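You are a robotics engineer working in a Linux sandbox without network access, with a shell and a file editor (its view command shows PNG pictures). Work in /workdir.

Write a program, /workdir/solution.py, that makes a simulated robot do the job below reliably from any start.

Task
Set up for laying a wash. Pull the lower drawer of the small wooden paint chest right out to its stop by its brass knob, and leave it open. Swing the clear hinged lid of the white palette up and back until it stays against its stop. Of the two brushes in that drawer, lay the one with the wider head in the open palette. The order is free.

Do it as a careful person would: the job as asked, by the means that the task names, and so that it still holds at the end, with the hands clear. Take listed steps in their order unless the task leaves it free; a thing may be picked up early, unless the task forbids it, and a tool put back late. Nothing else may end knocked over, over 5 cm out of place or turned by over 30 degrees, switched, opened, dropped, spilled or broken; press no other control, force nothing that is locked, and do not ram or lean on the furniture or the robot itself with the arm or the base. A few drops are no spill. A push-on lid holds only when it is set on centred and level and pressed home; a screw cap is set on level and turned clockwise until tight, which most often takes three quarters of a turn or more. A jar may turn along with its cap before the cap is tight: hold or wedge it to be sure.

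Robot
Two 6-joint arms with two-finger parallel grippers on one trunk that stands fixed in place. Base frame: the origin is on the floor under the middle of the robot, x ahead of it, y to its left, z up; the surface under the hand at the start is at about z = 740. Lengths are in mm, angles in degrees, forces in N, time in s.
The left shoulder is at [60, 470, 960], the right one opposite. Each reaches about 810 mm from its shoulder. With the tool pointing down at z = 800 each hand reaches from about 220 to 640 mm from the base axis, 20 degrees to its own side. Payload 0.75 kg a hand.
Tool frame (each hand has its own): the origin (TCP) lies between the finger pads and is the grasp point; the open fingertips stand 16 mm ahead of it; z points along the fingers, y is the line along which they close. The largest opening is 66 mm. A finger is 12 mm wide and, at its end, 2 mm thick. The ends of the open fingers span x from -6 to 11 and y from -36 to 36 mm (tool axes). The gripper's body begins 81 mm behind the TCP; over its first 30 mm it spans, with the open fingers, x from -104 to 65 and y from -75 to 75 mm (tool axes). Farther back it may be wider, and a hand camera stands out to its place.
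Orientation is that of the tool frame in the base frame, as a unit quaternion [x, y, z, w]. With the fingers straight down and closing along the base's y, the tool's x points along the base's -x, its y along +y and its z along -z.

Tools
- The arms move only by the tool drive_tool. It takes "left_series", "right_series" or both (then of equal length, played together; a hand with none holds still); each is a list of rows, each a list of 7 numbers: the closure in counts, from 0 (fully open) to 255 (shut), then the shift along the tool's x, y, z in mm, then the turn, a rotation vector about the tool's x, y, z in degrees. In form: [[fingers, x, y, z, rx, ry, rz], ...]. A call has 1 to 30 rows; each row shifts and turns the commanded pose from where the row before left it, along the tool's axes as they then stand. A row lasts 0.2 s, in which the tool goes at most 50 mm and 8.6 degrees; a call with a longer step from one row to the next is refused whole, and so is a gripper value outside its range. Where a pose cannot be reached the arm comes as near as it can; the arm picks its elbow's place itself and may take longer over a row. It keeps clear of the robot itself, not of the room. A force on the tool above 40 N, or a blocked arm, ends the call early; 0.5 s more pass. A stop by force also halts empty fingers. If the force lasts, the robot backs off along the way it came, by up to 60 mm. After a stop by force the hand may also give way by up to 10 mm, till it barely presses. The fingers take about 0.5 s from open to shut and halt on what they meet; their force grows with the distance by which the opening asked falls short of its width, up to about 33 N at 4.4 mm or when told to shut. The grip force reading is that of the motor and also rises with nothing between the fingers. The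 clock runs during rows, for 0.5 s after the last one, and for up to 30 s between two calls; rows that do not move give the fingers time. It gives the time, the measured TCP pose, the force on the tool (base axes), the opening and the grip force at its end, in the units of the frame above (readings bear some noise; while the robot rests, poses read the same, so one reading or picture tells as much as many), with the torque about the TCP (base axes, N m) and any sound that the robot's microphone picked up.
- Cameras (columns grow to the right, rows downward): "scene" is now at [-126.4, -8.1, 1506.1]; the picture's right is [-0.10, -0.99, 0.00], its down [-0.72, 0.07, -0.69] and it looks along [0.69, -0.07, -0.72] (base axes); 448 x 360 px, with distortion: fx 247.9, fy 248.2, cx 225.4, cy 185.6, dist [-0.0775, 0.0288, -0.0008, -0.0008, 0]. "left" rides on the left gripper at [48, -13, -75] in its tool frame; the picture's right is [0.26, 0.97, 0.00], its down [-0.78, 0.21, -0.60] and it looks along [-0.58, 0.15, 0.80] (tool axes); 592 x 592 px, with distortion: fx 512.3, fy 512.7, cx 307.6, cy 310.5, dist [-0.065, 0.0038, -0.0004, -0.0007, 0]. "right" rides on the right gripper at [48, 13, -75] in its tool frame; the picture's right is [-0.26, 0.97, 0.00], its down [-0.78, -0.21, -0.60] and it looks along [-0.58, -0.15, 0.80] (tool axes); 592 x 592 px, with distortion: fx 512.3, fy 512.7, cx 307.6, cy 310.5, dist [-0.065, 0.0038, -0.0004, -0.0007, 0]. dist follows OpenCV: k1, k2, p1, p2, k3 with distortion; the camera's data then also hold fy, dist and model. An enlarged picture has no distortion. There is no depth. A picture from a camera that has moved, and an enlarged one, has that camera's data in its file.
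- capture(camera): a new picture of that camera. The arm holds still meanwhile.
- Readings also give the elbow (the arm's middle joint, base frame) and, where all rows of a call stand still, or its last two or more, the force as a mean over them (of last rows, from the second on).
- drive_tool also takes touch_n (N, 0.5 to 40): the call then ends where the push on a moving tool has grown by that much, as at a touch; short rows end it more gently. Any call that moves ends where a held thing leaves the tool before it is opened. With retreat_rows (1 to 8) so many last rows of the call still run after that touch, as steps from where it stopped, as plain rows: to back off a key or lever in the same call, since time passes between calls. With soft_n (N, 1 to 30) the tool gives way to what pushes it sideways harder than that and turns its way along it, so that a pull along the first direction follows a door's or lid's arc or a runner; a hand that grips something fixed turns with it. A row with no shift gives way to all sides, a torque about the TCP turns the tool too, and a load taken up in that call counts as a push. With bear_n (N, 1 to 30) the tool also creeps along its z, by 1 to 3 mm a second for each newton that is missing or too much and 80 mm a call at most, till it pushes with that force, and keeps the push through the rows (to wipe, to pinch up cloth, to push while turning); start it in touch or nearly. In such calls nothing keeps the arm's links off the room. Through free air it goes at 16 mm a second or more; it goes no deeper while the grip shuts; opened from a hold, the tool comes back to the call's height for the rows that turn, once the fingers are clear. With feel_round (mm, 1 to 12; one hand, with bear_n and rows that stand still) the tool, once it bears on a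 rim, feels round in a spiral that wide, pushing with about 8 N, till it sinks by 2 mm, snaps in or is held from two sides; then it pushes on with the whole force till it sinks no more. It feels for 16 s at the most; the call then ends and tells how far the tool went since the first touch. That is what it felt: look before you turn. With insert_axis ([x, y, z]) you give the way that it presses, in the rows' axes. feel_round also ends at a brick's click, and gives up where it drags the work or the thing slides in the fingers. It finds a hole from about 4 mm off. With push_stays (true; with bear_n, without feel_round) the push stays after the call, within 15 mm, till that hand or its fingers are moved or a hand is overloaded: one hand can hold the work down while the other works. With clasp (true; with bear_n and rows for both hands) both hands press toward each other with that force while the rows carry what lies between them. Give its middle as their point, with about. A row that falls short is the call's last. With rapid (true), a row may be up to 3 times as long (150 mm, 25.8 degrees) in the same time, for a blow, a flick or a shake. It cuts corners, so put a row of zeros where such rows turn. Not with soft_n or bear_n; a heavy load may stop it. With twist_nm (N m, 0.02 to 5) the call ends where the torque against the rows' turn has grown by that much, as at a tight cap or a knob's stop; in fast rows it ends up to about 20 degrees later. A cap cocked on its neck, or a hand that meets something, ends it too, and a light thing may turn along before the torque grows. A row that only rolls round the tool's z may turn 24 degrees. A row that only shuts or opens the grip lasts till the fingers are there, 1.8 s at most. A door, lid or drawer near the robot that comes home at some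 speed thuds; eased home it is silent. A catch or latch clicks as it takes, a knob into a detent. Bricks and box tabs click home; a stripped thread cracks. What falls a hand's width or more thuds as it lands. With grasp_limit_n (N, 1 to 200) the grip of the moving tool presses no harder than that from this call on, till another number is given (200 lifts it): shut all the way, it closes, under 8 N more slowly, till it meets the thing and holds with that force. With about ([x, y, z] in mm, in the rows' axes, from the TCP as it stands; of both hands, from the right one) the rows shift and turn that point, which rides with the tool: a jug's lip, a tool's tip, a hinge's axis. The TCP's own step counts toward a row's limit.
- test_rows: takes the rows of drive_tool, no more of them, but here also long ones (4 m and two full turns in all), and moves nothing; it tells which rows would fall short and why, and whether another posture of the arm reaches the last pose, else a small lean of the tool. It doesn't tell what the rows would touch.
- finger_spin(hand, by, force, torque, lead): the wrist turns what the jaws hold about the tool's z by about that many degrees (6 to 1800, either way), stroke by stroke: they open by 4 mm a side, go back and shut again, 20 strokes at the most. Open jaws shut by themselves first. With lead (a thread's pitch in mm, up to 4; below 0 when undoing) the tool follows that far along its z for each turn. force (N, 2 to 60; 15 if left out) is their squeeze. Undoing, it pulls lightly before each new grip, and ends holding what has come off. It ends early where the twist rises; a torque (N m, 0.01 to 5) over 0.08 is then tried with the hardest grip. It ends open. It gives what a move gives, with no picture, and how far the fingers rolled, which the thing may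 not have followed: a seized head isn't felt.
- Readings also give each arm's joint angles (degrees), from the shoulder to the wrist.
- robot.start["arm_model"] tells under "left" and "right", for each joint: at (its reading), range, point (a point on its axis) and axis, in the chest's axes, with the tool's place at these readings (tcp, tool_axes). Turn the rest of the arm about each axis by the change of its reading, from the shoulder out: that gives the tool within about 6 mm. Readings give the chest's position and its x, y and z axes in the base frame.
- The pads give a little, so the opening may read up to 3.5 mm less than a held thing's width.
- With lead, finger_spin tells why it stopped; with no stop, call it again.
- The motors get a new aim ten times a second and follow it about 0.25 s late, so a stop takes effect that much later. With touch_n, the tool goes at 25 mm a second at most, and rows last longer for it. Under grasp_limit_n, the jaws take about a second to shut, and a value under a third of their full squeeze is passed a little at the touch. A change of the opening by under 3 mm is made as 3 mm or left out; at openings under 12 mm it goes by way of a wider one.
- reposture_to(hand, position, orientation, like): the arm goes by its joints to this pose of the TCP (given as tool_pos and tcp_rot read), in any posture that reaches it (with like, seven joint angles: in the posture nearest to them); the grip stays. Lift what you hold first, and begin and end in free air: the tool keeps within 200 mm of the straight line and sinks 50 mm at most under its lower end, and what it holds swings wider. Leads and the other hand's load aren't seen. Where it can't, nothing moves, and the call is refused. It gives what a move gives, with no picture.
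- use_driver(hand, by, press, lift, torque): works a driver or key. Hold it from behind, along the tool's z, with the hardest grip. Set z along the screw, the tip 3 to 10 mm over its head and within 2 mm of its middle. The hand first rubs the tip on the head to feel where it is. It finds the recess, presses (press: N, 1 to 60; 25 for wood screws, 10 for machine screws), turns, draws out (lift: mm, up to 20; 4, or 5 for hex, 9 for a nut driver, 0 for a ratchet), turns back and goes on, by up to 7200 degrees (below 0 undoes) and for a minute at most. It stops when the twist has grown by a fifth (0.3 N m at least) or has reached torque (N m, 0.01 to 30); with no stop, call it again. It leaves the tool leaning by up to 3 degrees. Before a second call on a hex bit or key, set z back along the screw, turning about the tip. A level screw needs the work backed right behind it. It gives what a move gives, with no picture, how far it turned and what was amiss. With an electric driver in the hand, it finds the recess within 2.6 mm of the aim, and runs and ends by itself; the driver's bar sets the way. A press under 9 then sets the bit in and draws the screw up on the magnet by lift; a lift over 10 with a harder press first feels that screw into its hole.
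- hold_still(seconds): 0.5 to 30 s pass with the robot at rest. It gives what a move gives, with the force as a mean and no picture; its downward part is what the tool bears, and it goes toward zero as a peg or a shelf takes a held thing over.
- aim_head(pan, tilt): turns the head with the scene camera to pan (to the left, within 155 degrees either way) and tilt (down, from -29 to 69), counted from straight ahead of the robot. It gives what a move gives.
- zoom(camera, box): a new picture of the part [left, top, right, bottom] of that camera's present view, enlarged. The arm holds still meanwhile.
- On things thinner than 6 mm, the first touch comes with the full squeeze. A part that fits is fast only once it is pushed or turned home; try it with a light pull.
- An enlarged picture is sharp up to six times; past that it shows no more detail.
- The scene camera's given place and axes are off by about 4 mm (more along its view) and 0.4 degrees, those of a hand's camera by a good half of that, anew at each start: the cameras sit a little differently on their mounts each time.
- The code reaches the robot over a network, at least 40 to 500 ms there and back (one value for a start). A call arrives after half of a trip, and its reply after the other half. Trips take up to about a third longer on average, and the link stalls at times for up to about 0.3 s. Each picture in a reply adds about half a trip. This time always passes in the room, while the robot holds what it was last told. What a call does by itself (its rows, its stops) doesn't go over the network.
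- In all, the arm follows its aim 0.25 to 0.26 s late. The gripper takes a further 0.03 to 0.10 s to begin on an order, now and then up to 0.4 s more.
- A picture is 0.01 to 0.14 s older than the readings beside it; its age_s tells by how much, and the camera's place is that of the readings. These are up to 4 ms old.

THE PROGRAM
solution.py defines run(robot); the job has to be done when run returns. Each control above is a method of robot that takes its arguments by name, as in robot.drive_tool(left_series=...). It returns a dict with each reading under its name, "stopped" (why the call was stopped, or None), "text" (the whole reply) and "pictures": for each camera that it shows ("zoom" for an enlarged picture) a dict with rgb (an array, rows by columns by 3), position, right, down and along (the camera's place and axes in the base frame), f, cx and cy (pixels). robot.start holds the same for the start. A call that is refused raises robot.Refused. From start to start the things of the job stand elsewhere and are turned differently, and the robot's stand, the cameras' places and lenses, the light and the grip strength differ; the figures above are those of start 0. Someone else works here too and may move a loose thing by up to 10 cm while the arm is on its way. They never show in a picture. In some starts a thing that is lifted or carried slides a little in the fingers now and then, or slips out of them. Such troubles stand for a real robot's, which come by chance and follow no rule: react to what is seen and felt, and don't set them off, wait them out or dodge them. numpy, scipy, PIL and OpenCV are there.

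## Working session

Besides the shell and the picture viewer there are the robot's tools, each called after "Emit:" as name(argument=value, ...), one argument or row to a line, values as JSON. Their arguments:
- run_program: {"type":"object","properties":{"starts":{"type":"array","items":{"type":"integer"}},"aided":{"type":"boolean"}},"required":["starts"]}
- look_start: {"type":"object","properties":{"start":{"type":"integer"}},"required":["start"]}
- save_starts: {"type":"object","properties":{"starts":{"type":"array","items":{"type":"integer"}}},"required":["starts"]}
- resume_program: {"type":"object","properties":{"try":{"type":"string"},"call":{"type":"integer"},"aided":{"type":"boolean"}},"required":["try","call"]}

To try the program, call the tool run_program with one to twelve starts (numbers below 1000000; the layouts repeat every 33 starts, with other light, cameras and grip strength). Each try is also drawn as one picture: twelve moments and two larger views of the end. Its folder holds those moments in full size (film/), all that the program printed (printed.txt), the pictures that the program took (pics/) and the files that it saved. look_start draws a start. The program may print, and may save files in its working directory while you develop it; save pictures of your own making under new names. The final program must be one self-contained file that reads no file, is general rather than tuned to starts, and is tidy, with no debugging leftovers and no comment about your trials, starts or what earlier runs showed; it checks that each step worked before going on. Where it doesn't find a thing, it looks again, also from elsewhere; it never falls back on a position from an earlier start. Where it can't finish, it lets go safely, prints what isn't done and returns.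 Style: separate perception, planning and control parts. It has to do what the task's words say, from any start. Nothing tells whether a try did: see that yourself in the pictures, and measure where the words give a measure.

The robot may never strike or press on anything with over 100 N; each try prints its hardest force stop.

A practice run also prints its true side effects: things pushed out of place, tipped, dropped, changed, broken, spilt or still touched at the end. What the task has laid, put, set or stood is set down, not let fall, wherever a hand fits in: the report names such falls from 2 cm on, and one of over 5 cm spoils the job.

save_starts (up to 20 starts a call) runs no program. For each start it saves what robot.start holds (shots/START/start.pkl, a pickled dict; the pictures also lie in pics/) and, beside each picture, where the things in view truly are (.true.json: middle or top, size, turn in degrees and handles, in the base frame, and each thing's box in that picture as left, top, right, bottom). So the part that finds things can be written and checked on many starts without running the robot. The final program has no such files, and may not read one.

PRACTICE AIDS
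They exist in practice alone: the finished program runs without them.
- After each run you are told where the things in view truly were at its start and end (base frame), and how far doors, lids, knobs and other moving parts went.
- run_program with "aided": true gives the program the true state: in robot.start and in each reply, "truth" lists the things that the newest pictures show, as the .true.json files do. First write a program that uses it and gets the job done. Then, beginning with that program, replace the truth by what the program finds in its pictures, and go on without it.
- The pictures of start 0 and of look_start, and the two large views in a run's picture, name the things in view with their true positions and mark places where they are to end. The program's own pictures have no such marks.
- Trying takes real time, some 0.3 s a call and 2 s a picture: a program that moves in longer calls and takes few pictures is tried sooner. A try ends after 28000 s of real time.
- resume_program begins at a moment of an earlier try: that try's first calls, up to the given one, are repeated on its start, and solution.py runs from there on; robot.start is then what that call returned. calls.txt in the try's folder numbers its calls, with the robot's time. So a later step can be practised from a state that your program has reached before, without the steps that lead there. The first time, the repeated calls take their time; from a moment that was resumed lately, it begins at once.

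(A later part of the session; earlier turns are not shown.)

View /workdir/runs/096_start257/film.png

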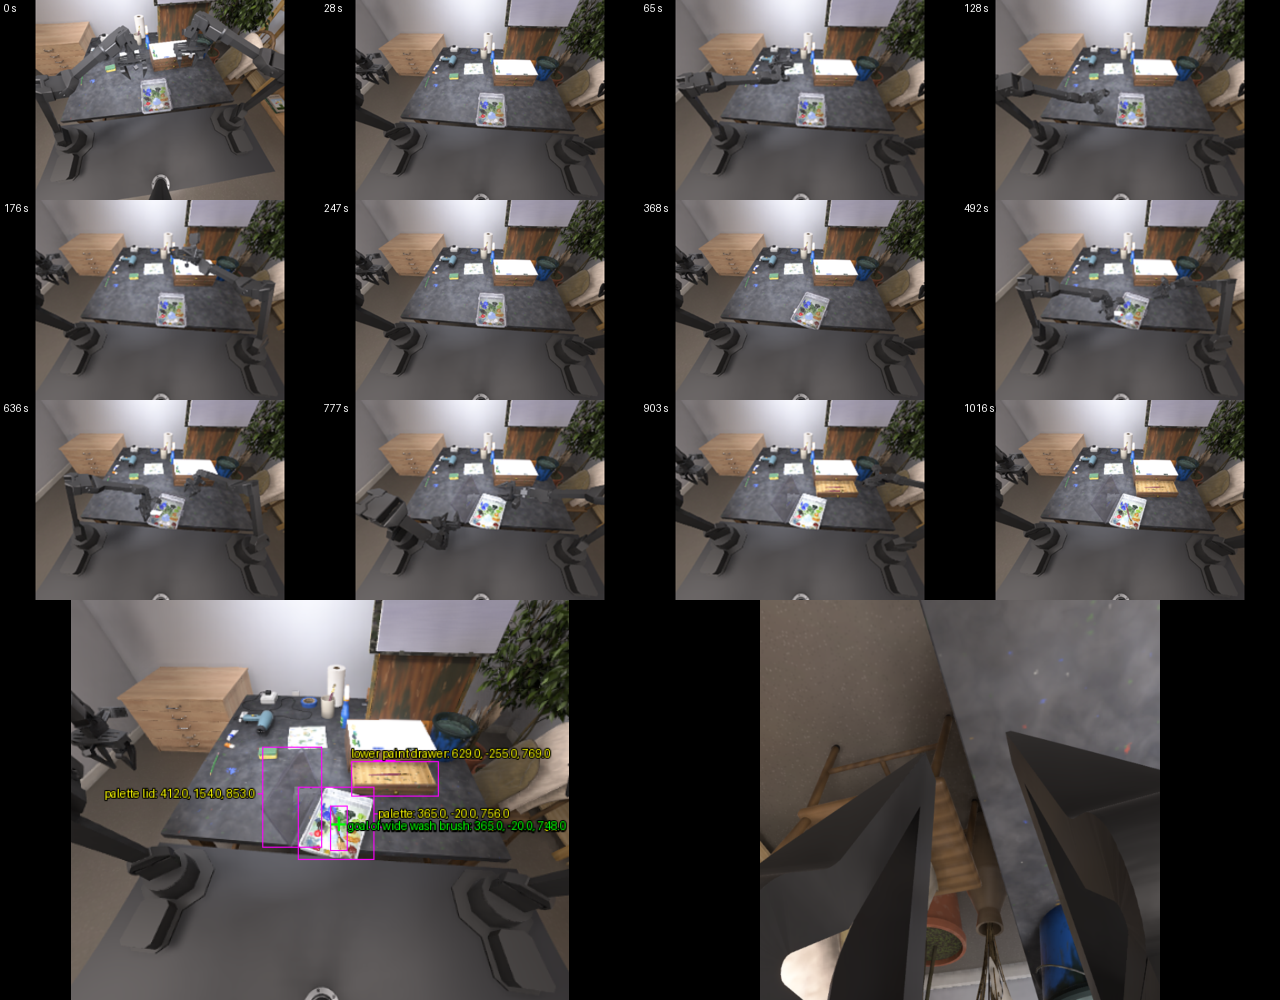

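Emit:
run_program(
  starts=[269,270,271,272,273,274,275,276,277,278,279,280],
)

```text
start 269: the program ran to its end; ended at 946 s after 356 calls; force stops 0; side effects: none; picture: runs/097_start269/film.png
truly, at the start (base frame, mm): lower paint drawer middle [684.0, -241.0, 769.0], slid to 0.0 (shut 0.0, open 155.0); palette lid middle [397.0, 212.0, 784.0], turned to -0.0 degrees (shut 0.0, open 109.0); palette middle [396.0, 215.0, 756.0], turned -65.0 degrees
truly, at the end (base frame, mm): lower paint drawer middle [530.0, -254.0, 769.0], slid to 155.0 (shut 0.0, open 155.0); palette lid middle [354.0, 385.0, 853.0], turned to 109.0 degrees (shut 0.0, open 109.0); wide wash brush middle [389.0, 203.0, 750.0], turned 162.0 degrees; palette middle [400.0, 211.0, 756.0], turned -75.0 degrees
truly, parts that move: lower paint drawer slides from 0 (shut) to 155 (open) mm: 0 at the start, 0 to 155 on the way, 155 at the end; palette lid turns from 0 (shut) to 109 (open) degrees: -0 at the start, -0 to 109 on the way, 109 at the end; upper paint drawer slides from 0 (shut) to 155 (open) mm: 0 at the start, 0 to 0 on the way, 0 at the end; easel frame turns from 0 (shut) to 7 (open) degrees: 0 at the start, 0 to 0 on the way, 0 at the end
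Trouble: stopped in row 4 (right hand): the held thing left the tool; the commanded pose is now the measured one
Trouble: stopped in row 2 (right hand): the held thing left the tool; the commanded pose is now the measured one
Done.

start 270: the program ran to its end; ended at 246 s after 91 calls; force stops 0; side effects: lower drawer was not taken as far as it goes; picture: runs/097_start270/film.png
truly, at the start (base frame, mm): lower paint drawer middle [796.0, 385.0, 769.0], slid to 0.0 (shut 0.0, open 155.0); palette lid middle [290.0, 368.0, 784.0], turned to -0.0 degrees (shut 0.0, open 109.0); palette middle [291.0, 366.0, 756.0], turned 107.0 degrees
truly, at the end (base frame, mm): lower paint drawer middle [796.0, 385.0, 769.0], slid to 0.0 (shut 0.0, open 155.0); palette lid middle [291.0, 370.0, 784.0], turned to -0.0 degrees (shut 0.0, open 109.0); palette middle [292.0, 367.0, 756.0], turned 107.0 degrees; sponge middle [361.0, 813.0, 756.0]
truly, parts that move: lower paint drawer slides from 0 (shut) to 155 (open) mm: 0 at the start, 0 to 0 on the way, 0 at the end; palette lid turns from 0 (shut) to 109 (open) degrees: -0 at the start, -0 to -0 on the way, -0 at the end; upper paint drawer slides from 0 (shut) to 155 (open) mm: 0 at the start, 0 to 0 on the way, 0 at the end
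Trouble: the palette is wedged under the robot's deck
Not done: the lid is not open; the drawer is not at its stop; the wide brush is not in the palette

start 271: the program ran to its end; ended at 1307 s after 460 calls; force stops 0; side effects: none; picture: runs/097_start271/film.png
truly, at the start (base frame, mm): lower paint drawer middle [785.0, -190.0, 769.0], slid to 0.0 (shut 0.0, open 155.0); palette lid middle [405.0, 184.0, 784.0], turned to -0.0 degrees (shut 0.0, open 109.0); palette middle [405.0, 181.0, 756.0], turned 90.0 degrees
truly, at the end (base frame, mm): lower paint drawer middle [630.0, -205.0, 769.0], slid to 154.1 (shut 0.0, open 155.0); palette lid middle [476.0, 1.0, 853.0], turned to 109.0 degrees (shut 0.0, open 109.0); wide wash brush middle [430.0, 176.0, 750.0], turned 171.0 degrees; palette middle [406.0, 167.0, 756.0], turned 113.0 degrees
truly, parts that move: lower paint drawer slides from 0 (shut) to 155 (open) mm: 0 at the start, 0 to 155 on the way, 154.1 at the end; palette lid turns from 0 (shut) to 109 (open) degrees: -0 at the start, -0 to 109 on the way, 109 at the end; upper paint drawer slides from 0 (shut) to 155 (open) mm: 0 at the start, 0 to 0 on the way, 0 at the end
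Trouble: stopped in row 6 (right hand): the held thing left the tool; the commanded pose is now the measured one
Done.

start 272: the program ran to its end; ended at 257 s after 85 calls; force stops 0; side effects: lower drawer was not taken as far as it goes; picture: runs/097_start272/film.png
truly, at the start (base frame, mm): lower paint drawer middle [734.0, -191.0, 769.0], slid to 0.0 (shut 0.0, open 155.0); palette lid middle [462.0, -12.0, 784.0], turned to -0.0 degrees (shut 0.0, open 109.0); palette middle [465.0, -11.0, 756.0], turned -174.0 degrees; test board middle [755.0, -187.0, 890.0], turned -175.0 degrees
truly, at the end (base frame, mm): lower paint drawer middle [734.0, -191.0, 769.0], slid to 0.0 (shut 0.0, open 155.0); palette lid middle [462.0, -12.0, 784.0], turned to -0.0 degrees (shut 0.0, open 109.0); palette middle [465.0, -11.0, 756.0], turned -174.0 degrees
truly, parts that move: lower paint drawer slides from 0 (shut) to 155 (open) mm: 0 at the start, 0 to 0 on the way, 0 at the end; palette lid turns from 0 (shut) to 109 (open) degrees: -0 at the start, -0 to -0 on the way, -0 at the end; upper paint drawer slides from 0 (shut) to 155 (open) mm: 0 at the start, 0 to 0 on the way, 0 at the end; bucket handle turns from -36 (shut) to 100 (open) degrees: -36 at the start, -36 to -36 on the way, -36 at the end
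Trouble: the palette has no room to stand open beside the open drawer within 5 cm of its place
Not done: the lid is not open; the drawer is not at its stop; the wide brush is not in the palette

start 273: the program ran to its end; ended at 905 s after 316 calls; force stops 0; side effects: none; picture: runs/097_start273/film.png
truly, at the start (base frame, mm): lower paint drawer middle [735.0, -240.0, 769.0], slid to 0.0 (shut 0.0, open 155.0); palette lid middle [404.0, 32.0, 784.0], turned to -0.0 degrees (shut 0.0, open 109.0); palette middle [405.0, 29.0, 756.0], turned 107.0 degrees
truly, at the end (base frame, mm): lower paint drawer middle [574.0, -256.0, 769.0], slid to 155.0 (shut 0.0, open 155.0); palette lid middle [478.0, -89.0, 853.0], turned to 109.0 degrees (shut 0.0, open 109.0); wide wash brush middle [388.0, 72.0, 754.0], turned -100.0 degrees; palette middle [375.0, 58.0, 756.0], turned 125.0 degrees
truly, parts that move: lower paint drawer slides from 0 (shut) to 155 (open) mm: 0 at the start, 0 to 155 on the way, 155 at the end; palette lid turns from 0 (shut) to 109 (open) degrees: -0 at the start, -0 to 109 on the way, 109 at the end; upper paint drawer slides from 0 (shut) to 155 (open) mm: 0 at the start, 0 to 0 on the way, 0 at the end
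Trouble: a hand is held up on its way
Done.

start 274: the program ran to its end; ended at 775 s after 249 calls; force stops 0; side effects: none; picture: runs/097_start274/film.png
truly, at the start (base frame, mm): lower paint drawer middle [834.0, -241.0, 769.0], slid to 0.0 (shut 0.0, open 155.0); palette lid middle [451.0, -10.0, 784.0], turned to -0.0 degrees (shut 0.0, open 109.0); palette middle [450.0, -7.0, 756.0], turned -70.0 degrees
truly, at the end (base frame, mm): lower paint drawer middle [678.0, -255.0, 769.0], slid to 154.2 (shut 0.0, open 155.0); palette lid middle [377.0, 170.0, 853.0], turned to 109.0 degrees (shut 0.0, open 109.0); wide wash brush middle [426.0, -1.0, 752.0], turned -129.0 degrees; palette middle [441.0, 2.0, 756.0], turned -69.0 degrees
truly, parts that move: lower paint drawer slides from 0 (shut) to 155 (open) mm: 0 at the start, 0 to 155 on the way, 154.2 at the end; palette lid turns from 0 (shut) to 109 (open) degrees: -0 at the start, -0 to 109 on the way, 109 at the end; upper paint drawer slides from 0 (shut) to 155 (open) mm: 0 at the start, 0 to 0 on the way, 0 at the end
Done.

start 275: the program ran to its end; ended at 3055 s after 1132 calls; force stops 9, the hardest at 40 N; side effects: wash brush on the floor; wash brush was dropped, not set down; picture: runs/097_start275/film.png
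truly, at the start (base frame, mm): lower paint drawer middle [834.0, -241.0, 769.0], slid to 0.0 (shut 0.0, open 155.0); palette lid middle [508.0, 198.0, 784.0], turned to -0.0 degrees (shut 0.0, open 109.0); palette middle [508.0, 201.0, 756.0], turned -87.0 degrees
truly, at the end (base frame, mm): lower paint drawer middle [679.0, -255.0, 769.0], slid to 154.2 (shut 0.0, open 155.0); palette lid middle [465.0, 338.0, 853.0], turned to 109.0 degrees (shut 0.0, open 109.0); palette middle [528.0, 169.0, 756.0], turned -70.0 degrees
truly, parts that move: lower paint drawer slides from 0 (shut) to 155 (open) mm: 0 at the start, 0 to 155 on the way, 154.2 at the end; palette lid turns from 0 (shut) to 109 (open) degrees: -0 at the start, -0 to 109 on the way, 109 at the end; upper paint drawer slides from 0 (shut) to 155 (open) mm: 0 at the start, 0 to 0 on the way, 0 at the end
Trouble: stopped in row 5 (right hand): the force on the tool passed its limit at 40 N (the readings are from after the stop); the commanded pose is now the measured one
Trouble: stopped in row 3 (right hand): the force on the tool passed its limit at 40 N (the readings are from after the stop); the commanded pose is now the measured one
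Trouble: stopped in row 5 (left hand): the force on the tool passed its limit at 40 N (the readings are from after the stop); the commanded pose is now the measured one
Trouble: the wide brush is not to be seen
Trouble: the wide brush is not to be seen
Trouble: the wide brush is not to be seen
Trouble: the wide brush is not to be seen
Trouble: the wide brush is not to be seen
Trouble: the wide brush is not to be seen
Trouble: the wide brush is not to be seen
Trouble: the wide brush is not to be seen
Trouble: the wide brush is not to be seen
Trouble: the wide brush is not to be seen
Trouble: the wide brush is not to be seen
Trouble: the wide brush is not to be seen
Trouble: the wide brush is not to be seen
Trouble: the wide brush is not to be seen
Trouble: the wide brush is not to be seen
Trouble: the wide brush is not to be seen
Trouble: the wide brush is not to be seen
Trouble: the wide brush is not to be seen
Not done: the wide brush is not in the palette

start 276: the program ran to its end; ended at 726 s after 244 calls; force stops 0; side effects: none; picture: runs/097_start276/film.png
truly, at the start (base frame, mm): lower paint drawer middle [735.0, -290.0, 769.0], slid to 0.0 (shut 0.0, open 155.0); palette lid middle [394.0, 142.0, 784.0], turned to -0.0 degrees (shut 0.0, open 109.0); palette middle [397.0, 143.0, 756.0], turned -161.0 degrees
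truly, at the end (base frame, mm): lower paint drawer middle [576.0, -305.0, 769.0], slid to 154.9 (shut 0.0, open 155.0); palette lid middle [566.0, 205.0, 853.0], turned to 109.0 degrees (shut 0.0, open 109.0); wide wash brush middle [394.0, 153.0, 752.0], turned 143.0 degrees; palette middle [398.0, 141.0, 756.0], turned -159.0 degrees
truly, parts that move: lower paint drawer slides from 0 (shut) to 155 (open) mm: 0 at the start, 0 to 155 on the way, 154.9 at the end; palette lid turns from 0 (shut) to 109 (open) degrees: -0 at the start, -0 to 109 on the way, 109 at the end; upper paint drawer slides from 0 (shut) to 155 (open) mm: 0 at the start, 0 to 0 on the way, 0 at the end
Done.

start 277: the program ran to its end; ended at 857 s after 305 calls; force stops 0; side effects: none; picture: runs/097_start277/film.png
truly, at the start (base frame, mm): lower paint drawer middle [734.0, -191.0, 769.0], slid to 0.0 (shut 0.0, open 155.0); palette lid middle [390.0, 104.0, 784.0], turned to -0.0 degrees (shut 0.0, open 109.0); palette middle [387.0, 103.0, 756.0], turned 32.0 degrees
truly, at the end (base frame, mm): lower paint drawer middle [584.0, -202.0, 769.0], slid to 150.6 (shut 0.0, open 155.0); palette lid middle [224.0, 107.0, 853.0], turned to 109.0 degrees (shut 0.0, open 109.0); wide wash brush middle [402.0, 124.0, 751.0], turned 131.0 degrees; palette middle [401.0, 139.0, 756.0], turned 10.0 degrees
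truly, parts that move: lower paint drawer slides from 0 (shut) to 155 (open) mm: 0 at the start, 0 to 155 on the way, 150.6 at the end; palette lid turns from 0 (shut) to 109 (open) degrees: -0 at the start, -0 to 109 on the way, 109 at the end; upper paint drawer slides from 0 (shut) to 155 (open) mm: 0 at the start, 0 to 0 on the way, 0 at the end; dryer switch slides from 0 (shut) to 12 (open) mm: 0 at the start, 0 to 0 on the way, 0 at the end
Trouble: stopped in row 4 (right hand): the held thing left the tool; the commanded pose is now the measured one
Done.

start 278: the program ran to its end; ended at 872 s after 283 calls; force stops 0; side effects: none; picture: runs/097_start278/film.png
truly, at the start (base frame, mm): lower paint drawer middle [735.0, -290.0, 769.0], slid to 0.0 (shut 0.0, open 155.0); palette lid middle [417.0, 100.0, 784.0], turned to -0.0 degrees (shut 0.0, open 109.0); palette middle [414.0, 99.0, 756.0], turned 28.0 degrees
truly, at the end (base frame, mm): lower paint drawer middle [581.0, -304.0, 769.0], slid to 151.8 (shut 0.0, open 155.0); palette lid middle [255.0, 10.0, 853.0], turned to 109.0 degrees (shut 0.0, open 109.0); wide wash brush middle [415.0, 87.0, 750.0], turned -46.0 degrees; palette middle [413.0, 98.0, 756.0], turned 29.0 degrees
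truly, parts that move: lower paint drawer slides from 0 (shut) to 155 (open) mm: 0 at the start, 0 to 155 on the way, 151.8 at the end; palette lid turns from 0 (shut) to 109 (open) degrees: -0 at the start, -0 to 109 on the way, 109 at the end; upper paint drawer slides from 0 (shut) to 155 (open) mm: 0 at the start, 0 to 0 on the way, 0 at the end; easel frame turns from 0 (shut) to 7 (open) degrees: 0 at the start, 0 to 0 on the way, 0 at the end
Trouble: stopped in row 6 (right hand): the held thing left the tool; the commanded pose is now the measured one
Done.

start 279: the program ran to its end; ended at 754 s after 261 calls; force stops 0; side effects: none; picture: runs/097_start279/film.png
truly, at the start (base frame, mm): lower paint drawer middle [784.0, -191.0, 769.0], slid to 0.0 (shut 0.0, open 155.0); palette lid middle [414.0, 217.0, 784.0], turned to -0.0 degrees (shut 0.0, open 109.0); palette middle [416.0, 220.0, 756.0], turned -128.0 degrees
truly, at the end (base frame, mm): lower paint drawer middle [629.0, -206.0, 769.0], slid to 154.1 (shut 0.0, open 155.0); palette lid middle [525.0, 365.0, 853.0], turned to 109.0 degrees (shut 0.0, open 109.0); wide wash brush middle [405.0, 239.0, 750.0], turned 142.0 degrees; palette middle [416.0, 221.0, 756.0], turned -127.0 degrees
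truly, parts that move: lower paint drawer slides from 0 (shut) to 155 (open) mm: 0 at the start, 0 to 155 on the way, 154.1 at the end; palette lid turns from 0 (shut) to 109 (open) degrees: -0 at the start, -0 to 109 on the way, 109 at the end; upper paint drawer slides from 0 (shut) to 155 (open) mm: 0 at the start, 0 to 0 on the way, 0 at the end
Done.

start 280: the program ran to its end; ended at 696 s after 250 calls; force stops 0; side effects: none; picture: runs/097_start280/film.png
truly, at the start (base frame, mm): lower paint drawer middle [784.0, -241.0, 769.0], slid to 0.0 (shut 0.0, open 155.0); palette lid middle [403.0, 29.0, 784.0], turned to -0.0 degrees (shut 0.0, open 109.0); palette middle [404.0, 32.0, 756.0], turned -110.0 degrees
truly, at the end (base frame, mm): lower paint drawer middle [630.0, -256.0, 769.0], slid to 152.1 (shut 0.0, open 155.0); palette lid middle [455.0, 211.0, 853.0], turned to 109.0 degrees (shut 0.0, open 109.0); wide wash brush middle [359.0, 57.0, 750.0], turned -54.0 degrees; palette middle [384.0, 45.0, 756.0], turned -113.0 degrees
truly, parts that move: lower paint drawer slides from 0 (shut) to 155 (open) mm: 0 at the start, 0 to 155 on the way, 152.1 at the end; palette lid turns from 0 (shut) to 109 (open) degrees: -0 at the start, -0 to 109 on the way, 109 at the end; upper paint drawer slides from 0 (shut) to 155 (open) mm: 0 at the start, 0 to 0 on the way, 0 at the end; bucket handle turns from -36 (shut) to 100 (open) degrees: -36 at the start, -36 to -36 on the way, -36 at the end
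Done.
```

```bash
cd /workdir; ls runs/097_start275 | head; wc -l runs/097_start275/calls.txt; head -c 1500 runs/097_start275/calls.txt; cat mont.py; ls runs/097_start275/pics | wc -l
```

```text
calls.txt
film
film.png
pics
printed.txt
solution.py
1132 runs/097_start275/calls.txt
1 4.9 s drive_tool
2 10.6 s drive_tool
3 14.3 s drive_tool
4 15.6 s aim_head
5 15.7 s capture
6 17.0 s zoom
7 18.0 s capture
8 19.3 s zoom
9 19.7 s zoom
10 20.1 s zoom
11 20.5 s zoom
12 20.8 s capture
13 22.0 s zoom
14 23.1 s zoom
15 23.3 s zoom
16 27.0 s drive_tool
17 31.4 s drive_tool
18 31.6 s capture
19 37.0 s drive_tool
20 42.5 s drive_tool
21 48.2 s drive_tool
22 48.4 s capture
23 54.0 s drive_tool
24 59.5 s drive_tool
25 65.8 s drive_tool
26 65.9 s capture
27 70.9 s drive_tool
28 75.6 s drive_tool
29 80.7 s drive_tool
30 80.9 s capture
31 85.9 s drive_tool
32 91.0 s drive_tool
33 96.9 s drive_tool
34 97.1 s capture
35 101.7 s drive_tool
36 106.2 s drive_tool
37 111.5 s drive_tool
38 111.7 s capture
39 116.5 s drive_tool
40 122.0 s drive_tool
41 122.2 s zoom
42 124.3 s zoom
43 124.7 s zoom
44 125.0 s capture
45 126.2 s zoom
46 126.9 s zoom
47 127.2 s zoom
48 132.4 s drive_tool
49 138.3 s drive_tool
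50 138.5 s capture
51 145.0 s drive_tool
52 151.7 s drive_tool
53 152.8 s drive_tool
54 152.9 s capture
55 157.7 s drive_tool
56 163.4 s drive_tool
57 163.5 s capture
58 170.3 s drive_tool
59 177.1 s drive_tool
60 183.8 s drive_tool
61 185.3 s drive_tool
62 185.4 s capture
63 192.3 s drive_tool
64 193.5 s drive_tool
65 200.2 s drive_tool
66 201.3 s drive_tool
67 208.0 s drive_tool
68 209.9 s drive_tool
69 210.0 s capture
70 215.2 s drive_tool
71 220.9 s drive_tool
72 221.1 s capture
73 226.3 s drive_tool
74 232.3 s drive_tool
75 232.4 s zoom
76 234.5 s zoom
77 234.9 s zoom
78import sys,glob
from PIL import Image,ImageDraw
run=sys.argv[1];fs=[f for n in sys.argv[2:] for f in glob.glob('runs/%s/pics/%03d_*.png'%(run,int(n)))]
c=4 if len(fs)>6 else 3;w,h=448,360
W=Image.new('RGB',(c*w,h*((len(fs)+c-1)//c)))
for i,f in enumerate(fs):
    im=Image.open(f).convert('RGB');im.thumbnail((w,h));ImageDraw.Draw(im).text((4,4),f.split('/')[-1],fill='yellow');W.paste(im,((i%c)*w,(i//c)*h))
W.save('/tmp/m.png')
966
```

View /workdir/runs/097_start275/film.png

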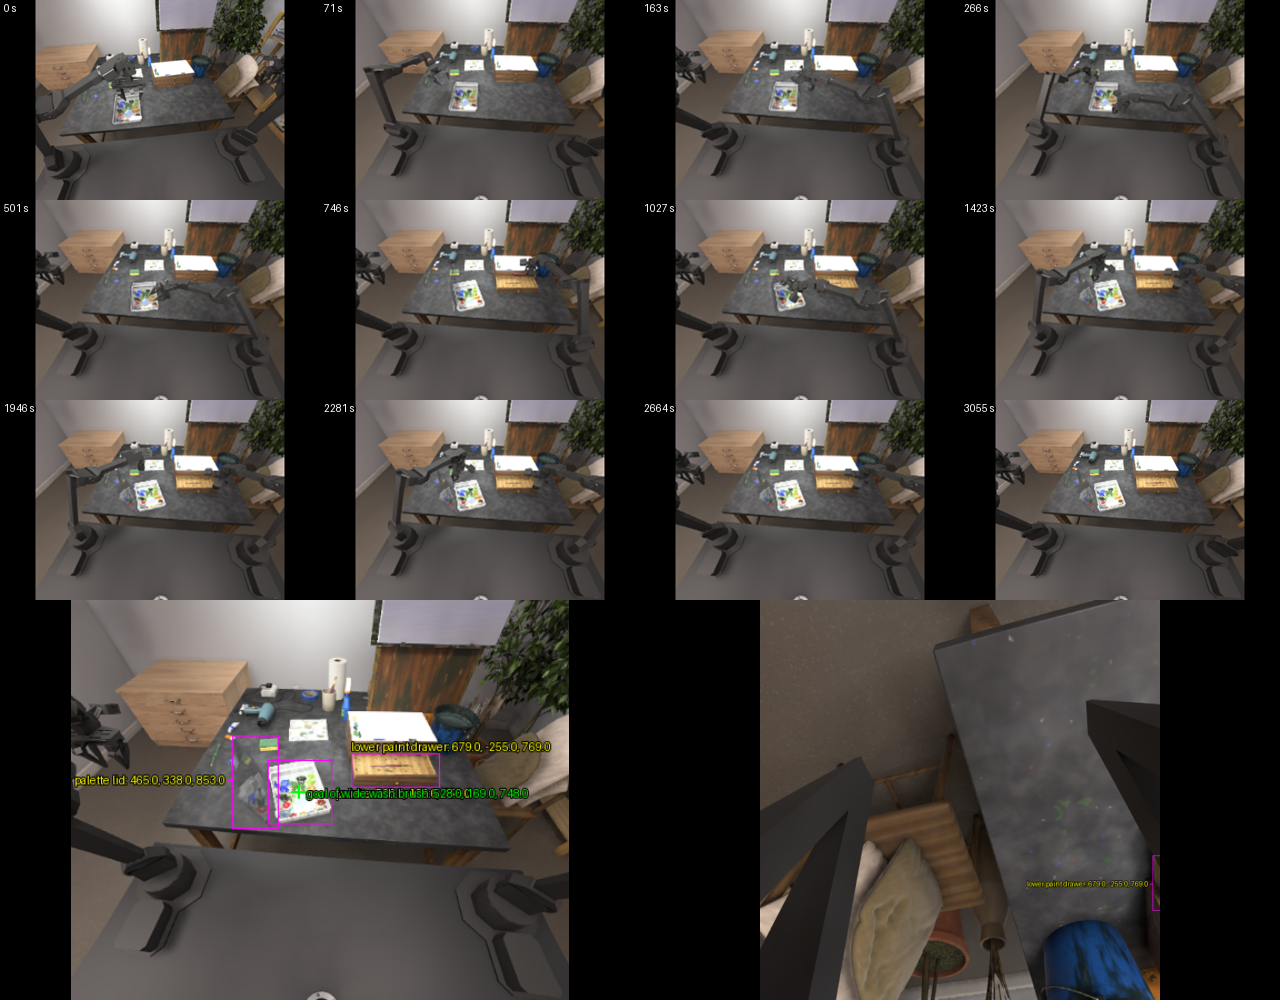

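```bash
cd /workdir && wc -l src/* && cat src/4_job.py
```

```text
  205 src/0_geometry.py
  416 src/1_perception.py
  642 src/2_planning.py
  164 src/3_control.py
  561 src/4_job.py
 1988 total
# ======================================================================================
# The job
# ======================================================================================

HEAD_POSES = ((5, 52), (35, 55), (-25, 52), (5, 40))
PRY_FORCE = 20.0
HARDEST_PRY = 38.0
SHOVE_FORCE = 5.0
FLOOR_FORCE = 5.0
NEARLY_OUT = DRAWER_TRAVEL - 15
MOST_TROUBLES = 20


class Job:
    """Looks at the scene, does the next step that is missing, and looks again."""

    def __init__(self, robot):
        self.motion = Motion(robot)
        self.arms = self.motion.arms
        self.eyes = Eyes(robot)
        self.pry_force = PRY_FORCE
        self.palette = self.home = self.chest = self.board = self.paints = self.veiled = self.brush = None
        self.holder = self.grip = self.stop_seen = None
        self.lid_angle = self.travel = self.press_down = self.shoves = self.returns = 0
        self.unlatched = self.pulled = False
        self.narrow = []

    # ---- getting about ----

    @property
    def models(self):
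        return {name: arm.model for name, arm in self.arms.items()}

    def other(self, arm):
        return next(other for other in self.arms.values() if other is not arm)

    def furniture(self):
        return furniture(self.chest, self.travel)

    def things(self):
        return TRUNK if self.home is None else [*self.furniture(), *palette_boxes(self.palette, self.lid_angle)]

    def obstacles(self, arm):
        return [*ROOM, *self.things(), *arm_boxes(self.other(arm).model, self.other(arm).joints)]

    def go(self, arm, joints):
        load = place(np.linalg.inv(self.grip), BRUSH_OUTLINE) if arm is self.holder else NO_LOAD
        for waypoint in plan_transit(arm.model, arm.joints, joints, arm.width, self.obstacles(arm), load):
            self.motion.follow({arm.name: waypoint}, 28)

    def begin(self, move, opening=None):
        if move.score == -np.inf:
            raise Trouble("the next move is out of reach")
        if opening is not None:
            self.motion.jaws(move.name, opening)
        self.go(self.arms[move.name], move.joints[0])

    def park(self):
        for arm in self.arms.values():
            if abs(arm.joints - parked(arm.model)).max() > 8:
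                self.go(arm, parked(arm.model))

    def withdraw(self):
        """After a trouble, takes the fingers back from whatever they are at."""
        if self.holder and not holds_brush(self.holder.width):
            self.holder = None
        for arm in self.arms.values():
            if arm is not self.holder and arm.opening == 0:
                self.motion.jaws(arm.name, arm.width + 14)
            for _ in range(3):
                with contextlib.suppress(Trouble):
                    escape = plan_escape(arm.model, arm.joints, arm.width, self.obstacles(arm))
                    self.motion.arrive({arm.name: escape}, 8, within=20)
                    break

    # ---- looking ----

    def palette_view(self, palette):
        return self.eyes.close_up(palette, (-135, -185, RIM_Z), (135, 185, RIM_Z))

    def paint_colours(self):
        return vividness(self.palette_view(self.palette), self.palette)

    def board_view(self):
        return self.eyes.close_up(self.chest, (-70, -130, BOARD_Z), (320, 270, BOARD_Z))

    def look_from_hand(self, spot):
        arm = self.other(self.holder) if self.holder else self.arms["left" if spot[1] > 0 else "right"]
        for joints in plan_looks(arm.model, spot, 330, self.obstacles(arm), 2):
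            self.motion.jaws(arm.name, FULL_OPENING)
            self.go(arm, joints)
            yield self.eyes.from_hand(arm)

    def find_palette(self):
        """Looks where the palette was, then at every light rectangle off the chest. Once known, its paints tell it."""
        def guesses():
            if self.palette is not None:
                yield self.palette
            for frame in light_rectangles(self.eyes.overview(), TRAY_HALF + 3, RIM_Z - 6):
                if gaps(place(frame, [RIM_Z * Z]), chest_boxes(self.chest)).min() > 0:
                    yield frame

        for guess in guesses():
            if self.paints is None:
                palette, share = fit_tray(self.palette_view(guess), guess)
            else:
                guess = track_paint(self.paints, self.palette_view(guess), guess)
                palette, share = (None, 0) if guess is None else fit_rim(self.palette_view(guess), guess, (6, 3))
            note("share", share, guess, palette)
            if share > 0.5:
                return palette
        raise Trouble("the palette is not to be seen")

    def find_chest(self):
        for board in light_rectangles(self.eyes.overview(), BOARD_HALF, BOARD_Z):
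            guess = board @ shift(-BOARD_MIDDLE * X)
            chest = fit_chest(self.eyes.close_up(guess, (0, -200, TABLE_Z), (20, 200, BOARD_Z)), guess)
            if chest is not None:
                return chest
        raise Trouble("the paint chest is not to be seen")

    def follow_chest(self):
        before, self.board = self.board, self.board_view()
        self.chest = track_chest(before, self.board, self.chest)

    def follow_drawer(self):
        """A drawer whose knob does not show through the open lid is taken to stand as it was last seen or felt."""
        travel = measure_travel(self.eyes.close_up(self.chest, (-200, -90, KNOB_Z), (40, 90, KNOB_Z)), self.chest)
        if travel is not None:
            self.travel = travel
            if self.pulled:
                self.stop_seen = self.stop_seen or travel
                self.pulled = travel > max(NEARLY_OUT, self.stop_seen - 4)
                note("stop", self.travel, self.stop_seen)

    def wide_brush(self, brushes, floor):
        """The wide one of the brushes on one floor, or None. Among the paints a ferrule cannot be measured,
        but no other brush than the one that was picked up can have got there."""
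        if floor == DRAWER_FLOOR and len(brushes) > 1 and not self.narrow:
            self.narrow = brushes[1:]
        for brush in brushes:
            if (self.grip is not None if floor == TRAY_FLOOR else is_wide(brush)) and is_new(brush.frame, self.narrow):
                return brush.frame
        return None

    def find_brush(self):
        """Looks in the drawer and in the palette, from the head and then from a hand, and last over the table."""
        def from_head(spot):
            return [self.eyes.close_up(shift(spot), (-170, -190, 0), (170, 190, 0))]

        likely = [place(self.chest, [-50, 0, DRAWER_FLOOR]), place(self.palette, TRAY_FLOOR * Z)]
        table = place(self.chest @ TABLE_EDGE, points(*grid((120, 320), (200, 0, 400, -200, 600)), TABLE_Z))
        for spots, look in ((likely, from_head), (likely, self.look_from_hand), (table, from_head)):
            for spot in spots:
                for view in look(spot):
                    brushes = [brush for brush in find_brushes(view, shift(spot + HANDLE_RADIUS * Z), 200)
                               if floor_at(brush.frame[:3, 3], self.palette, self.chest) == spot[2]]
                    note("brush", spot[2], *[[b.frame, b.width] for b in brushes])
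                    wide = self.wide_brush(brushes, spot[2])
                    if wide is not None:
                        return wide
        raise Trouble("the wide brush is not to be seen")

    def first_look(self):
        for pan, tilt in HEAD_POSES:
            self.eyes.turn(pan, tilt)
            with contextlib.suppress(Trouble):
                self.chest = self.find_chest()
                self.palette = self.find_palette()
                self.home, self.paints = self.palette, paint_features(self.palette_view(self.palette), self.palette)
                return
        raise Trouble("the palette and the paint chest are not both to be seen")

    def survey(self):
        """Sees where everything is and how far the job has got."""
        self.park()
        if self.home is None:
            self.first_look()
        self.palette = self.find_palette()
        if self.veiled is not None:
            self.lid_angle = LID_STOP if is_unveiled(self.paint_colours(), self.veiled) else 0.0
        if self.travel < 5:
            with contextlib.suppress(Trouble):
                self.chest = self.find_chest()
            self.board = self.board_view()
        else:
            self.follow_chest()
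        self.follow_drawer()
        note("survey", self.palette, self.chest, self.lid_angle, self.travel)
        self.brush = None
        if self.travel > NEARLY_OUT and self.lid_angle and not self.holder:
            self.brush = self.find_brush()
            self.park()

    def calibrate(self):
        """Learns where the fingers of one arm truly are, from pictures of the palette."""
        arm = next(arm for arm in self.arms.values() if arm.model is arm.nominal)
        looks = []
        for joints in plan_looks(arm.nominal, place(self.palette, RIM_Z * Z), 330, self.obstacles(arm), 6):
            self.go(arm, joints)
            looks.append((arm.joints, self.eyes.picture(arm.name)))
        self.park()
        self.confirm_palette()
        model, share = fit_arm(arm.name, looks, self.paints, self.palette)
        note("cal", share)
        if share < 0.55:
            raise Trouble(f"the {arm.name} hand's pictures of the palette do not agree")
        arm.model = model

    # ---- the palette ----

    def confirm_palette(self, within=5.0):
        """Makes sure that the tray lies level where it did; gives the little that it has shifted."""
        view = self.palette_view(self.palette)
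        guess = track_paint(self.paints, view, self.palette)
        palette, share = fit_rim(view, self.palette) if guess is None else fit_rim(view, guess, (6, 3))
        note("confirm", share, mismatch(palette, self.palette), guess is not None and mismatch(guess, self.palette))
        if share < 0.25 or mismatch(palette, self.palette) > within or is_tipped(self.paints, view, palette):
            raise Trouble("the palette does not lie as it did")
        return (palette - self.palette)[:3, 3]

    def approach(self, moves):
        for move in sorted(moves, key=score_of):
            self.begin(move, FULL_OPENING)
        self.confirm_palette()
        self.motion.arrive(at(moves, 1))
        self.confirm_palette()

    def squeeze(self, moves, stage, force, pace=4):
        """Both hands press toward each other while they go through a part of their moves."""
        paths = at(moves, stage)
        front, rear = (self.arms[name].model.tool(np.atleast_2d(path)[-1]) for name, path in paths.items())
        across = unit((rear - front)[:3, 3] * [1, 1, 0])
        self.motion.follow(paths, pace, dict(zip(paths, force * np.array([1.1 * across - 0.05 * Z, -0.9 * across]))))

    def clasp(self, moves, force):
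        self.approach(moves)
        self.squeeze(moves, 2, 0.15 * force)
        self.motion.rest(moves[1].name)
        self.squeeze(moves, 2, force)

    def unclasp(self, moves, on, off, above):
        self.squeeze(moves, on, 0)
        self.motion.arrive(at(moves, off), 6, within=5)
        self.motion.arrive(at(moves, above), within=10)

    def worth_shoving(self, goal):
        """Each further shove toward a goal needs a better reason."""
        return mismatch(goal, self.palette) > 3 + 3 * self.shoves

    def drag(self, move):
        self.approach([move])
        self.motion.follow(at([move], [2, 3, 4]), 4)
        note("tab", self.motion.miss(move.name, move.joints[4]))
        if abs(self.motion.jaws(move.name, 0) - TAB_WIDTH) > 4:
            raise Trouble("the fingers missed the lid's tab")
        note("hold", self.arms[move.name].width)
        self.motion.arrive(at([move], slice(5, -2)), 6, within=3)
        self.motion.jaws(move.name, FULL_OPENING)
        self.motion.arrive(at([move], [-2, -1]), 6, within=10)

    def nudge(self, move):
        note("nudge", move)
        self.approach([move])
        self.motion.arrive(at([move], slice(2, -2)), 5, within=5)
        self.motion.arrive(at([move], [-2, -1]), 6, within=10)

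    def shove(self, goal):
        moves = plan_shove(self.models, self.palette, goal, self.furniture())
        note("shove", goal, moves)
        if len(moves) == 1:
            self.drag(*moves)
        else:
            self.clasp(moves, SHOVE_FORCE)
            self.squeeze(moves, slice(3, -2), SHOVE_FORCE, 6)
            self.unclasp(moves, -3, -2, -1)
        self.shoves += 1

    def pry(self):
        """Undoes the catch. If the tray has risen with the lid, it is set down, and the next time is harder."""
        moves = plan_pry(self.models, self.palette, self.furniture(), self.pry_force)
        note("pry", moves, self.pry_force, [m.joints[2:-2, 2].min() for m in moves])
        try:
            self.clasp(moves, 0.6 * self.pry_force)
            self.squeeze(moves, 3, 0.9 * self.pry_force)
            self.squeeze(moves, 4, self.pry_force)
            self.squeeze(moves, 5, self.pry_force)
        except Overload:
            self.pry_force -= 3
            raise
        self.pry_force = min(self.pry_force + 8, HARDEST_PRY)
        self.squeeze(moves, 5, SHOVE_FORCE)
        self.unlatched, self.shoves = not is_tipped(self.paints, self.palette_view(self.palette), self.palette), 0
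        if self.unlatched:
            self.unclasp(moves, -3, -2, -1)
        else:
            self.unclasp(moves, [4, 3, 2], 1, 0)

    def unlatch(self):
        end = plan_open_place(self.models, self.palette, self.home, self.chest, self.furniture())
        spot = plan_pry_place(self.models, self.palette, end, self.chest, self.furniture(), self.pry_force)
        if self.worth_shoving(spot):
            self.shove(spot)
        else:
            self.pry()

    @contextlib.contextmanager
    def else_lower_lid(self, lift, stage):
        """On a trouble, the hand that bears the lid goes back the way it came."""
        try:
            yield
        except Trouble:
            self.lid_angle = 0
            self.motion.arrive(at(lift, slice(stage - 1, 0, -1)), 5, within=5)
            raise

    def swing(self):
        """Swings the lid to its stop. If the tray rises with it, the catch still holds."""
        moves = plan_swing(self.models, self.palette, self.furniture())
        note("swing", moves)
        if total(moves) == -np.inf:
            raise Trouble("no arm can follow the lid")
        lift, last = moves[:1], moves[-1:]
        self.veiled = self.paint_colours()
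        self.approach(lift)
        self.unlatched = False
        self.motion.arrive(at(lift, 2), 6)
        for stage in (3, 4):
            self.motion.follow(at(lift, stage), 6)
            with self.else_lower_lid(lift, stage):
                self.confirm_palette(16)
        self.motion.follow(at(lift, slice(5, -1)), 10)
        if len(moves) > 1:
            self.lid_angle = lid_angle_at(self.palette, self.arms[lift[0].name].tool) - 5
            with contextlib.suppress(Trouble):
                last = [displaced(self.models[last[0].name], last[0], self.confirm_palette(40))]
            with self.else_lower_lid(lift, -2):
                self.begin(last[0], FULL_OPENING)
                self.motion.arrive(at(last, 1))
            self.motion.follow(at(last, slice(2, 6)), 8)
            self.motion.arrive(at(lift, -1), 8, within=10)
            self.motion.follow(at(last, slice(6, -1)), 10)
        self.lid_angle = LID_STOP
        self.motion.arrive(at(last, -1), 8, within=10)

    def open_up(self):
        """Makes room for the lid and the drawer if need be, and opens the one that had better come first."""
        spot = plan_open_place(self.models, self.palette, self.home, self.chest, self.furniture())
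        if self.worth_shoving(spot):
            self.shove(spot)
        elif not self.pulled and plan_opening(self.models, self.palette, self.chest)[0]:
            self.pull()
        else:
            self.swing()

    def work_on_lid(self):
        """A palette that has got to where it can neither be opened nor held is first nudged back."""
        try:
            (self.open_up if self.unlatched else self.unlatch)()
        except Impasse:
            move = plan_nudge(self.models, self.palette, self.home, self.furniture())
            if move is None:
                raise
            self.nudge(move)

    def put_back(self):
        self.returns += 1
        move = plan_return(self.models, self.palette, self.home, self.chest, self.furniture())
        self.begin(move, BRUSH_OPENING)
        self.motion.arrive(at([move], 0))
        self.confirm_palette()
        self.motion.arrive(at([move], 1), 7, within=2)
        if abs(self.motion.jaws(move.name, 0) - TRAY_WALL) > 2.5:
            raise Trouble("the fingers missed the palette's wall")
        note("tow", move, self.arms[move.name].width)
        self.motion.arrive(at([move], [2, 3, 4]), 5, within=3)
        self.motion.jaws(move.name, BRUSH_OPENING)
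        self.motion.arrive(at([move], -1), 7, within=10)

    # ---- the drawer ----

    def take_knob(self):
        move = plan_pull(self.models, self.chest, self.travel, [*TRUNK, *palette_boxes(self.palette, self.lid_angle)])
        arm = self.arms[move.name]
        self.begin(move, KNOB_OPENING)
        self.motion.arrive(at([move], 0))
        expected = place(self.chest, [-self.travel, 0, KNOB_Z])
        knob = find_knob(self.eyes.from_hand(arm), expected)
        if knob is None:
            raise Trouble("the knob is not where it was")
        self.confirm_palette()
        move = displaced(arm.model, move, knob - expected)
        self.motion.arrive(at([move], 1), 7)
        if abs(self.motion.jaws(arm.name, 0) - KNOB_SIZE) > 5:
            raise Trouble("the fingers missed the knob")
        note("knob", move, knob - expected)
        return move

    def draw_to_stop(self, move):
        """Pulls until the light chest begins to come along, or the hand gets no farther.
        If the chest comes along early, the next pull bears down on the knob to keep it in place."""
        arm, chests, travels = self.arms[move.name], [self.chest], [self.travel]
        for stage in range(2, len(PULLS) + 1):
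            self.motion.follow(at([move], stage), 8, {arm.name: -self.press_down * Z})
            self.follow_chest()
            self.travel = -place(np.linalg.inv(self.chest), arm.tool[:3, 3])[0]
            travels.append(self.travel)
            note("pulling", stage, self.travel, mismatch(self.chest, chests[0]), arm.width)
            if self.travel < NEARLY_OUT:
                chests.append(self.chest)
            elif mismatch(self.chest, chests[-1]) > 1.5 or (stage > 6 and self.travel - travels[-3] < 2):
                return
            if mismatch(self.chest, chests[0]) > 15:
                self.press_down += 8
                raise Trouble("the chest came along with its drawer")
        raise Trouble("the drawer has not come to its stop")

    def pull(self):
        """A drawer that was already out, and tears its knob from the fingers, is at its stop too."""
        move = self.take_knob()
        with contextlib.suppress(Slip) if self.travel > NEARLY_OUT else contextlib.nullcontext():
            self.draw_to_stop(move)
        self.motion.rest(move.name)
        self.motion.jaws(move.name, KNOB_OPENING)
        self.travel, self.pulled, self.stop_seen = DRAWER_TRAVEL, True, None
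        self.motion.arrive(at([move], [-2, -1]), 8, within=10)

    # ---- the brush ----

    def check_hold(self, arm):
        note("hold", arm.name, arm.width)
        if not holds_brush(arm.width):
            raise Trouble("the brush is not between the fingers")

    def pick(self):
        grip, move = plan_pick(self.models, self.brush, self.palette, self.things())
        arm = self.arms[move.name]
        self.begin(move, FULL_OPENING)
        self.motion.arrive(at([move], 0))
        aside = sight_handle(self.eyes.from_hand(arm), self.brush, station_of(grip))
        note("pick", move, aside)
        if aside is None:
            raise Trouble("the brush is not where it was")
        moves = [displaced(arm.model, move, aside * self.brush[:3, 1])]
        self.motion.jaws(arm.name, BRUSH_OPENING)
        self.motion.arrive(at(moves, [1, 2]), 8)
        self.motion.follow(at(moves, 3), 5, {arm.name: -FLOOR_FORCE * Z})
        note("floor", self.motion.miss(arm.name, moves[0].joints[3]))
        self.motion.jaws(arm.name, 0)
        self.check_hold(arm)
        self.holder, self.grip = arm, grip
        self.motion.follow(at(moves, [2, 1, 0]), 8)
        self.check_hold(arm)

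    def confirm_grip(self):
        """Makes sure that the brush sits in the fingers as it did; if not, learns how it sits now."""
        tool = self.holder.tool
        grip = sight_grip(self.eyes.close_up(tool, (-130, 0, -110), (130, 0, 130)), tool, self.grip)
        note("grip", grip is not None and place(self.grip @ np.linalg.inv(grip), points([0, 70], 0, 0)).ravel())
        if grip is not None and has_slid(self.grip, grip):
            self.grip = grip
            raise Trouble("the brush has slid in the fingers")

    def hand_over(self):
        giver, taker = self.holder, self.other(self.holder)
        grip, (give, take) = plan_meeting(giver.model, self.grip, taker.model, self.palette,
                                          self.eyes.wide.position, self.things())
        note("meet", give, take)
        self.begin(give)
        self.motion.arrive(at([give], 1))
        self.begin(take, KNOB_OPENING)
        self.check_hold(giver)
        self.confirm_grip()
        self.motion.arrive(at([take], 1), 7)
        if not holds_brush(self.motion.jaws(taker.name, 0)):
            self.leave()
            raise Trouble("the other hand missed the brush")
        self.holder, self.grip = taker, grip
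        self.motion.jaws(giver.name, KNOB_OPENING)
        self.motion.arrive(at([give], 0), 8, within=10)
        self.go(giver, parked(giver.model))

    def set_down(self, move):
        self.check_hold(self.holder)
        self.motion.arrive(at([move], [1, 2]), 8)
        self.motion.arrive(at([move], 3), 5, within=5)
        note("down", self.motion.miss(move.name, move.joints[3]))
        self.motion.jaws(move.name, BRUSH_OPENING)
        self.holder = None
        self.motion.arrive(at([move], [2, 1, 0]), 8, within=10)

    def move_brush(self):
        if not self.holder:
            self.pick()
        if plan_lay(self.holder.model, self.grip, self.palette, self.things()).score < EASY_SCORE:
            self.hand_over()
        move = plan_lay(self.holder.model, self.grip, self.palette, self.things())
        note("lay", move)
        self.begin(move)
        self.confirm_palette()
        self.set_down(move)

    # ---- the whole ----

    @property
    def laid(self):
        return self.brush is not None and lies_in_tray(self.brush, self.palette)

    @property
    def in_place(self):
        """Whether the palette lies near its own place, and its lid, if open, leans on nothing."""
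        cramped = self.lid_angle and room_to_open(self.palette, self.chest) < -10
        return self.home is None or not (cramped or has_strayed(self.palette, self.home))

    def missing(self):
        parts = {"the lid is not open": self.lid_angle == LID_STOP,
                 "the drawer is not at its stop": self.pulled,
                 "the wide brush is not in the palette": self.laid,
                 "the palette is not back in its place": self.in_place}
        return [text for text, done in parts.items() if not done]

    def next_step(self):
        if any(arm.model is arm.nominal for arm in self.arms.values()):
            return self.calibrate
        if not self.lid_angle:
            return self.work_on_lid
        if self.holder:
            return self.move_brush
        if not self.in_place and (self.returns < 3 or (self.pulled and self.laid)):
            return self.put_back
        return self.move_brush if self.travel > NEARLY_OUT and not self.laid else self.pull

    def leave(self):
        self.withdraw()
        if self.holder:
            move = plan_put_aside(self.holder.model, self.grip, self.chest, self.things())
            self.begin(move)
            self.set_down(move)
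        self.park()


def run(robot):
    job = Job(robot)
    troubles = 0
    for _ in range(30):
        try:
            if troubles:
                job.withdraw()
            job.survey()
            if not job.missing() or troubles == MOST_TROUBLES:
                break
            job.next_step()()
        except (Trouble, robot.Refused) as trouble:
            print("Trouble:", trouble)
            note("TROUBLE", trouble)
            troubles += 1
            if troubles > MOST_TROUBLES or isinstance(trouble, Impasse):
                break
    with contextlib.suppress(Trouble, robot.Refused):
        job.leave()
    print("Not done: " + "; ".join(job.missing()) if job.missing() else "Done.")
```

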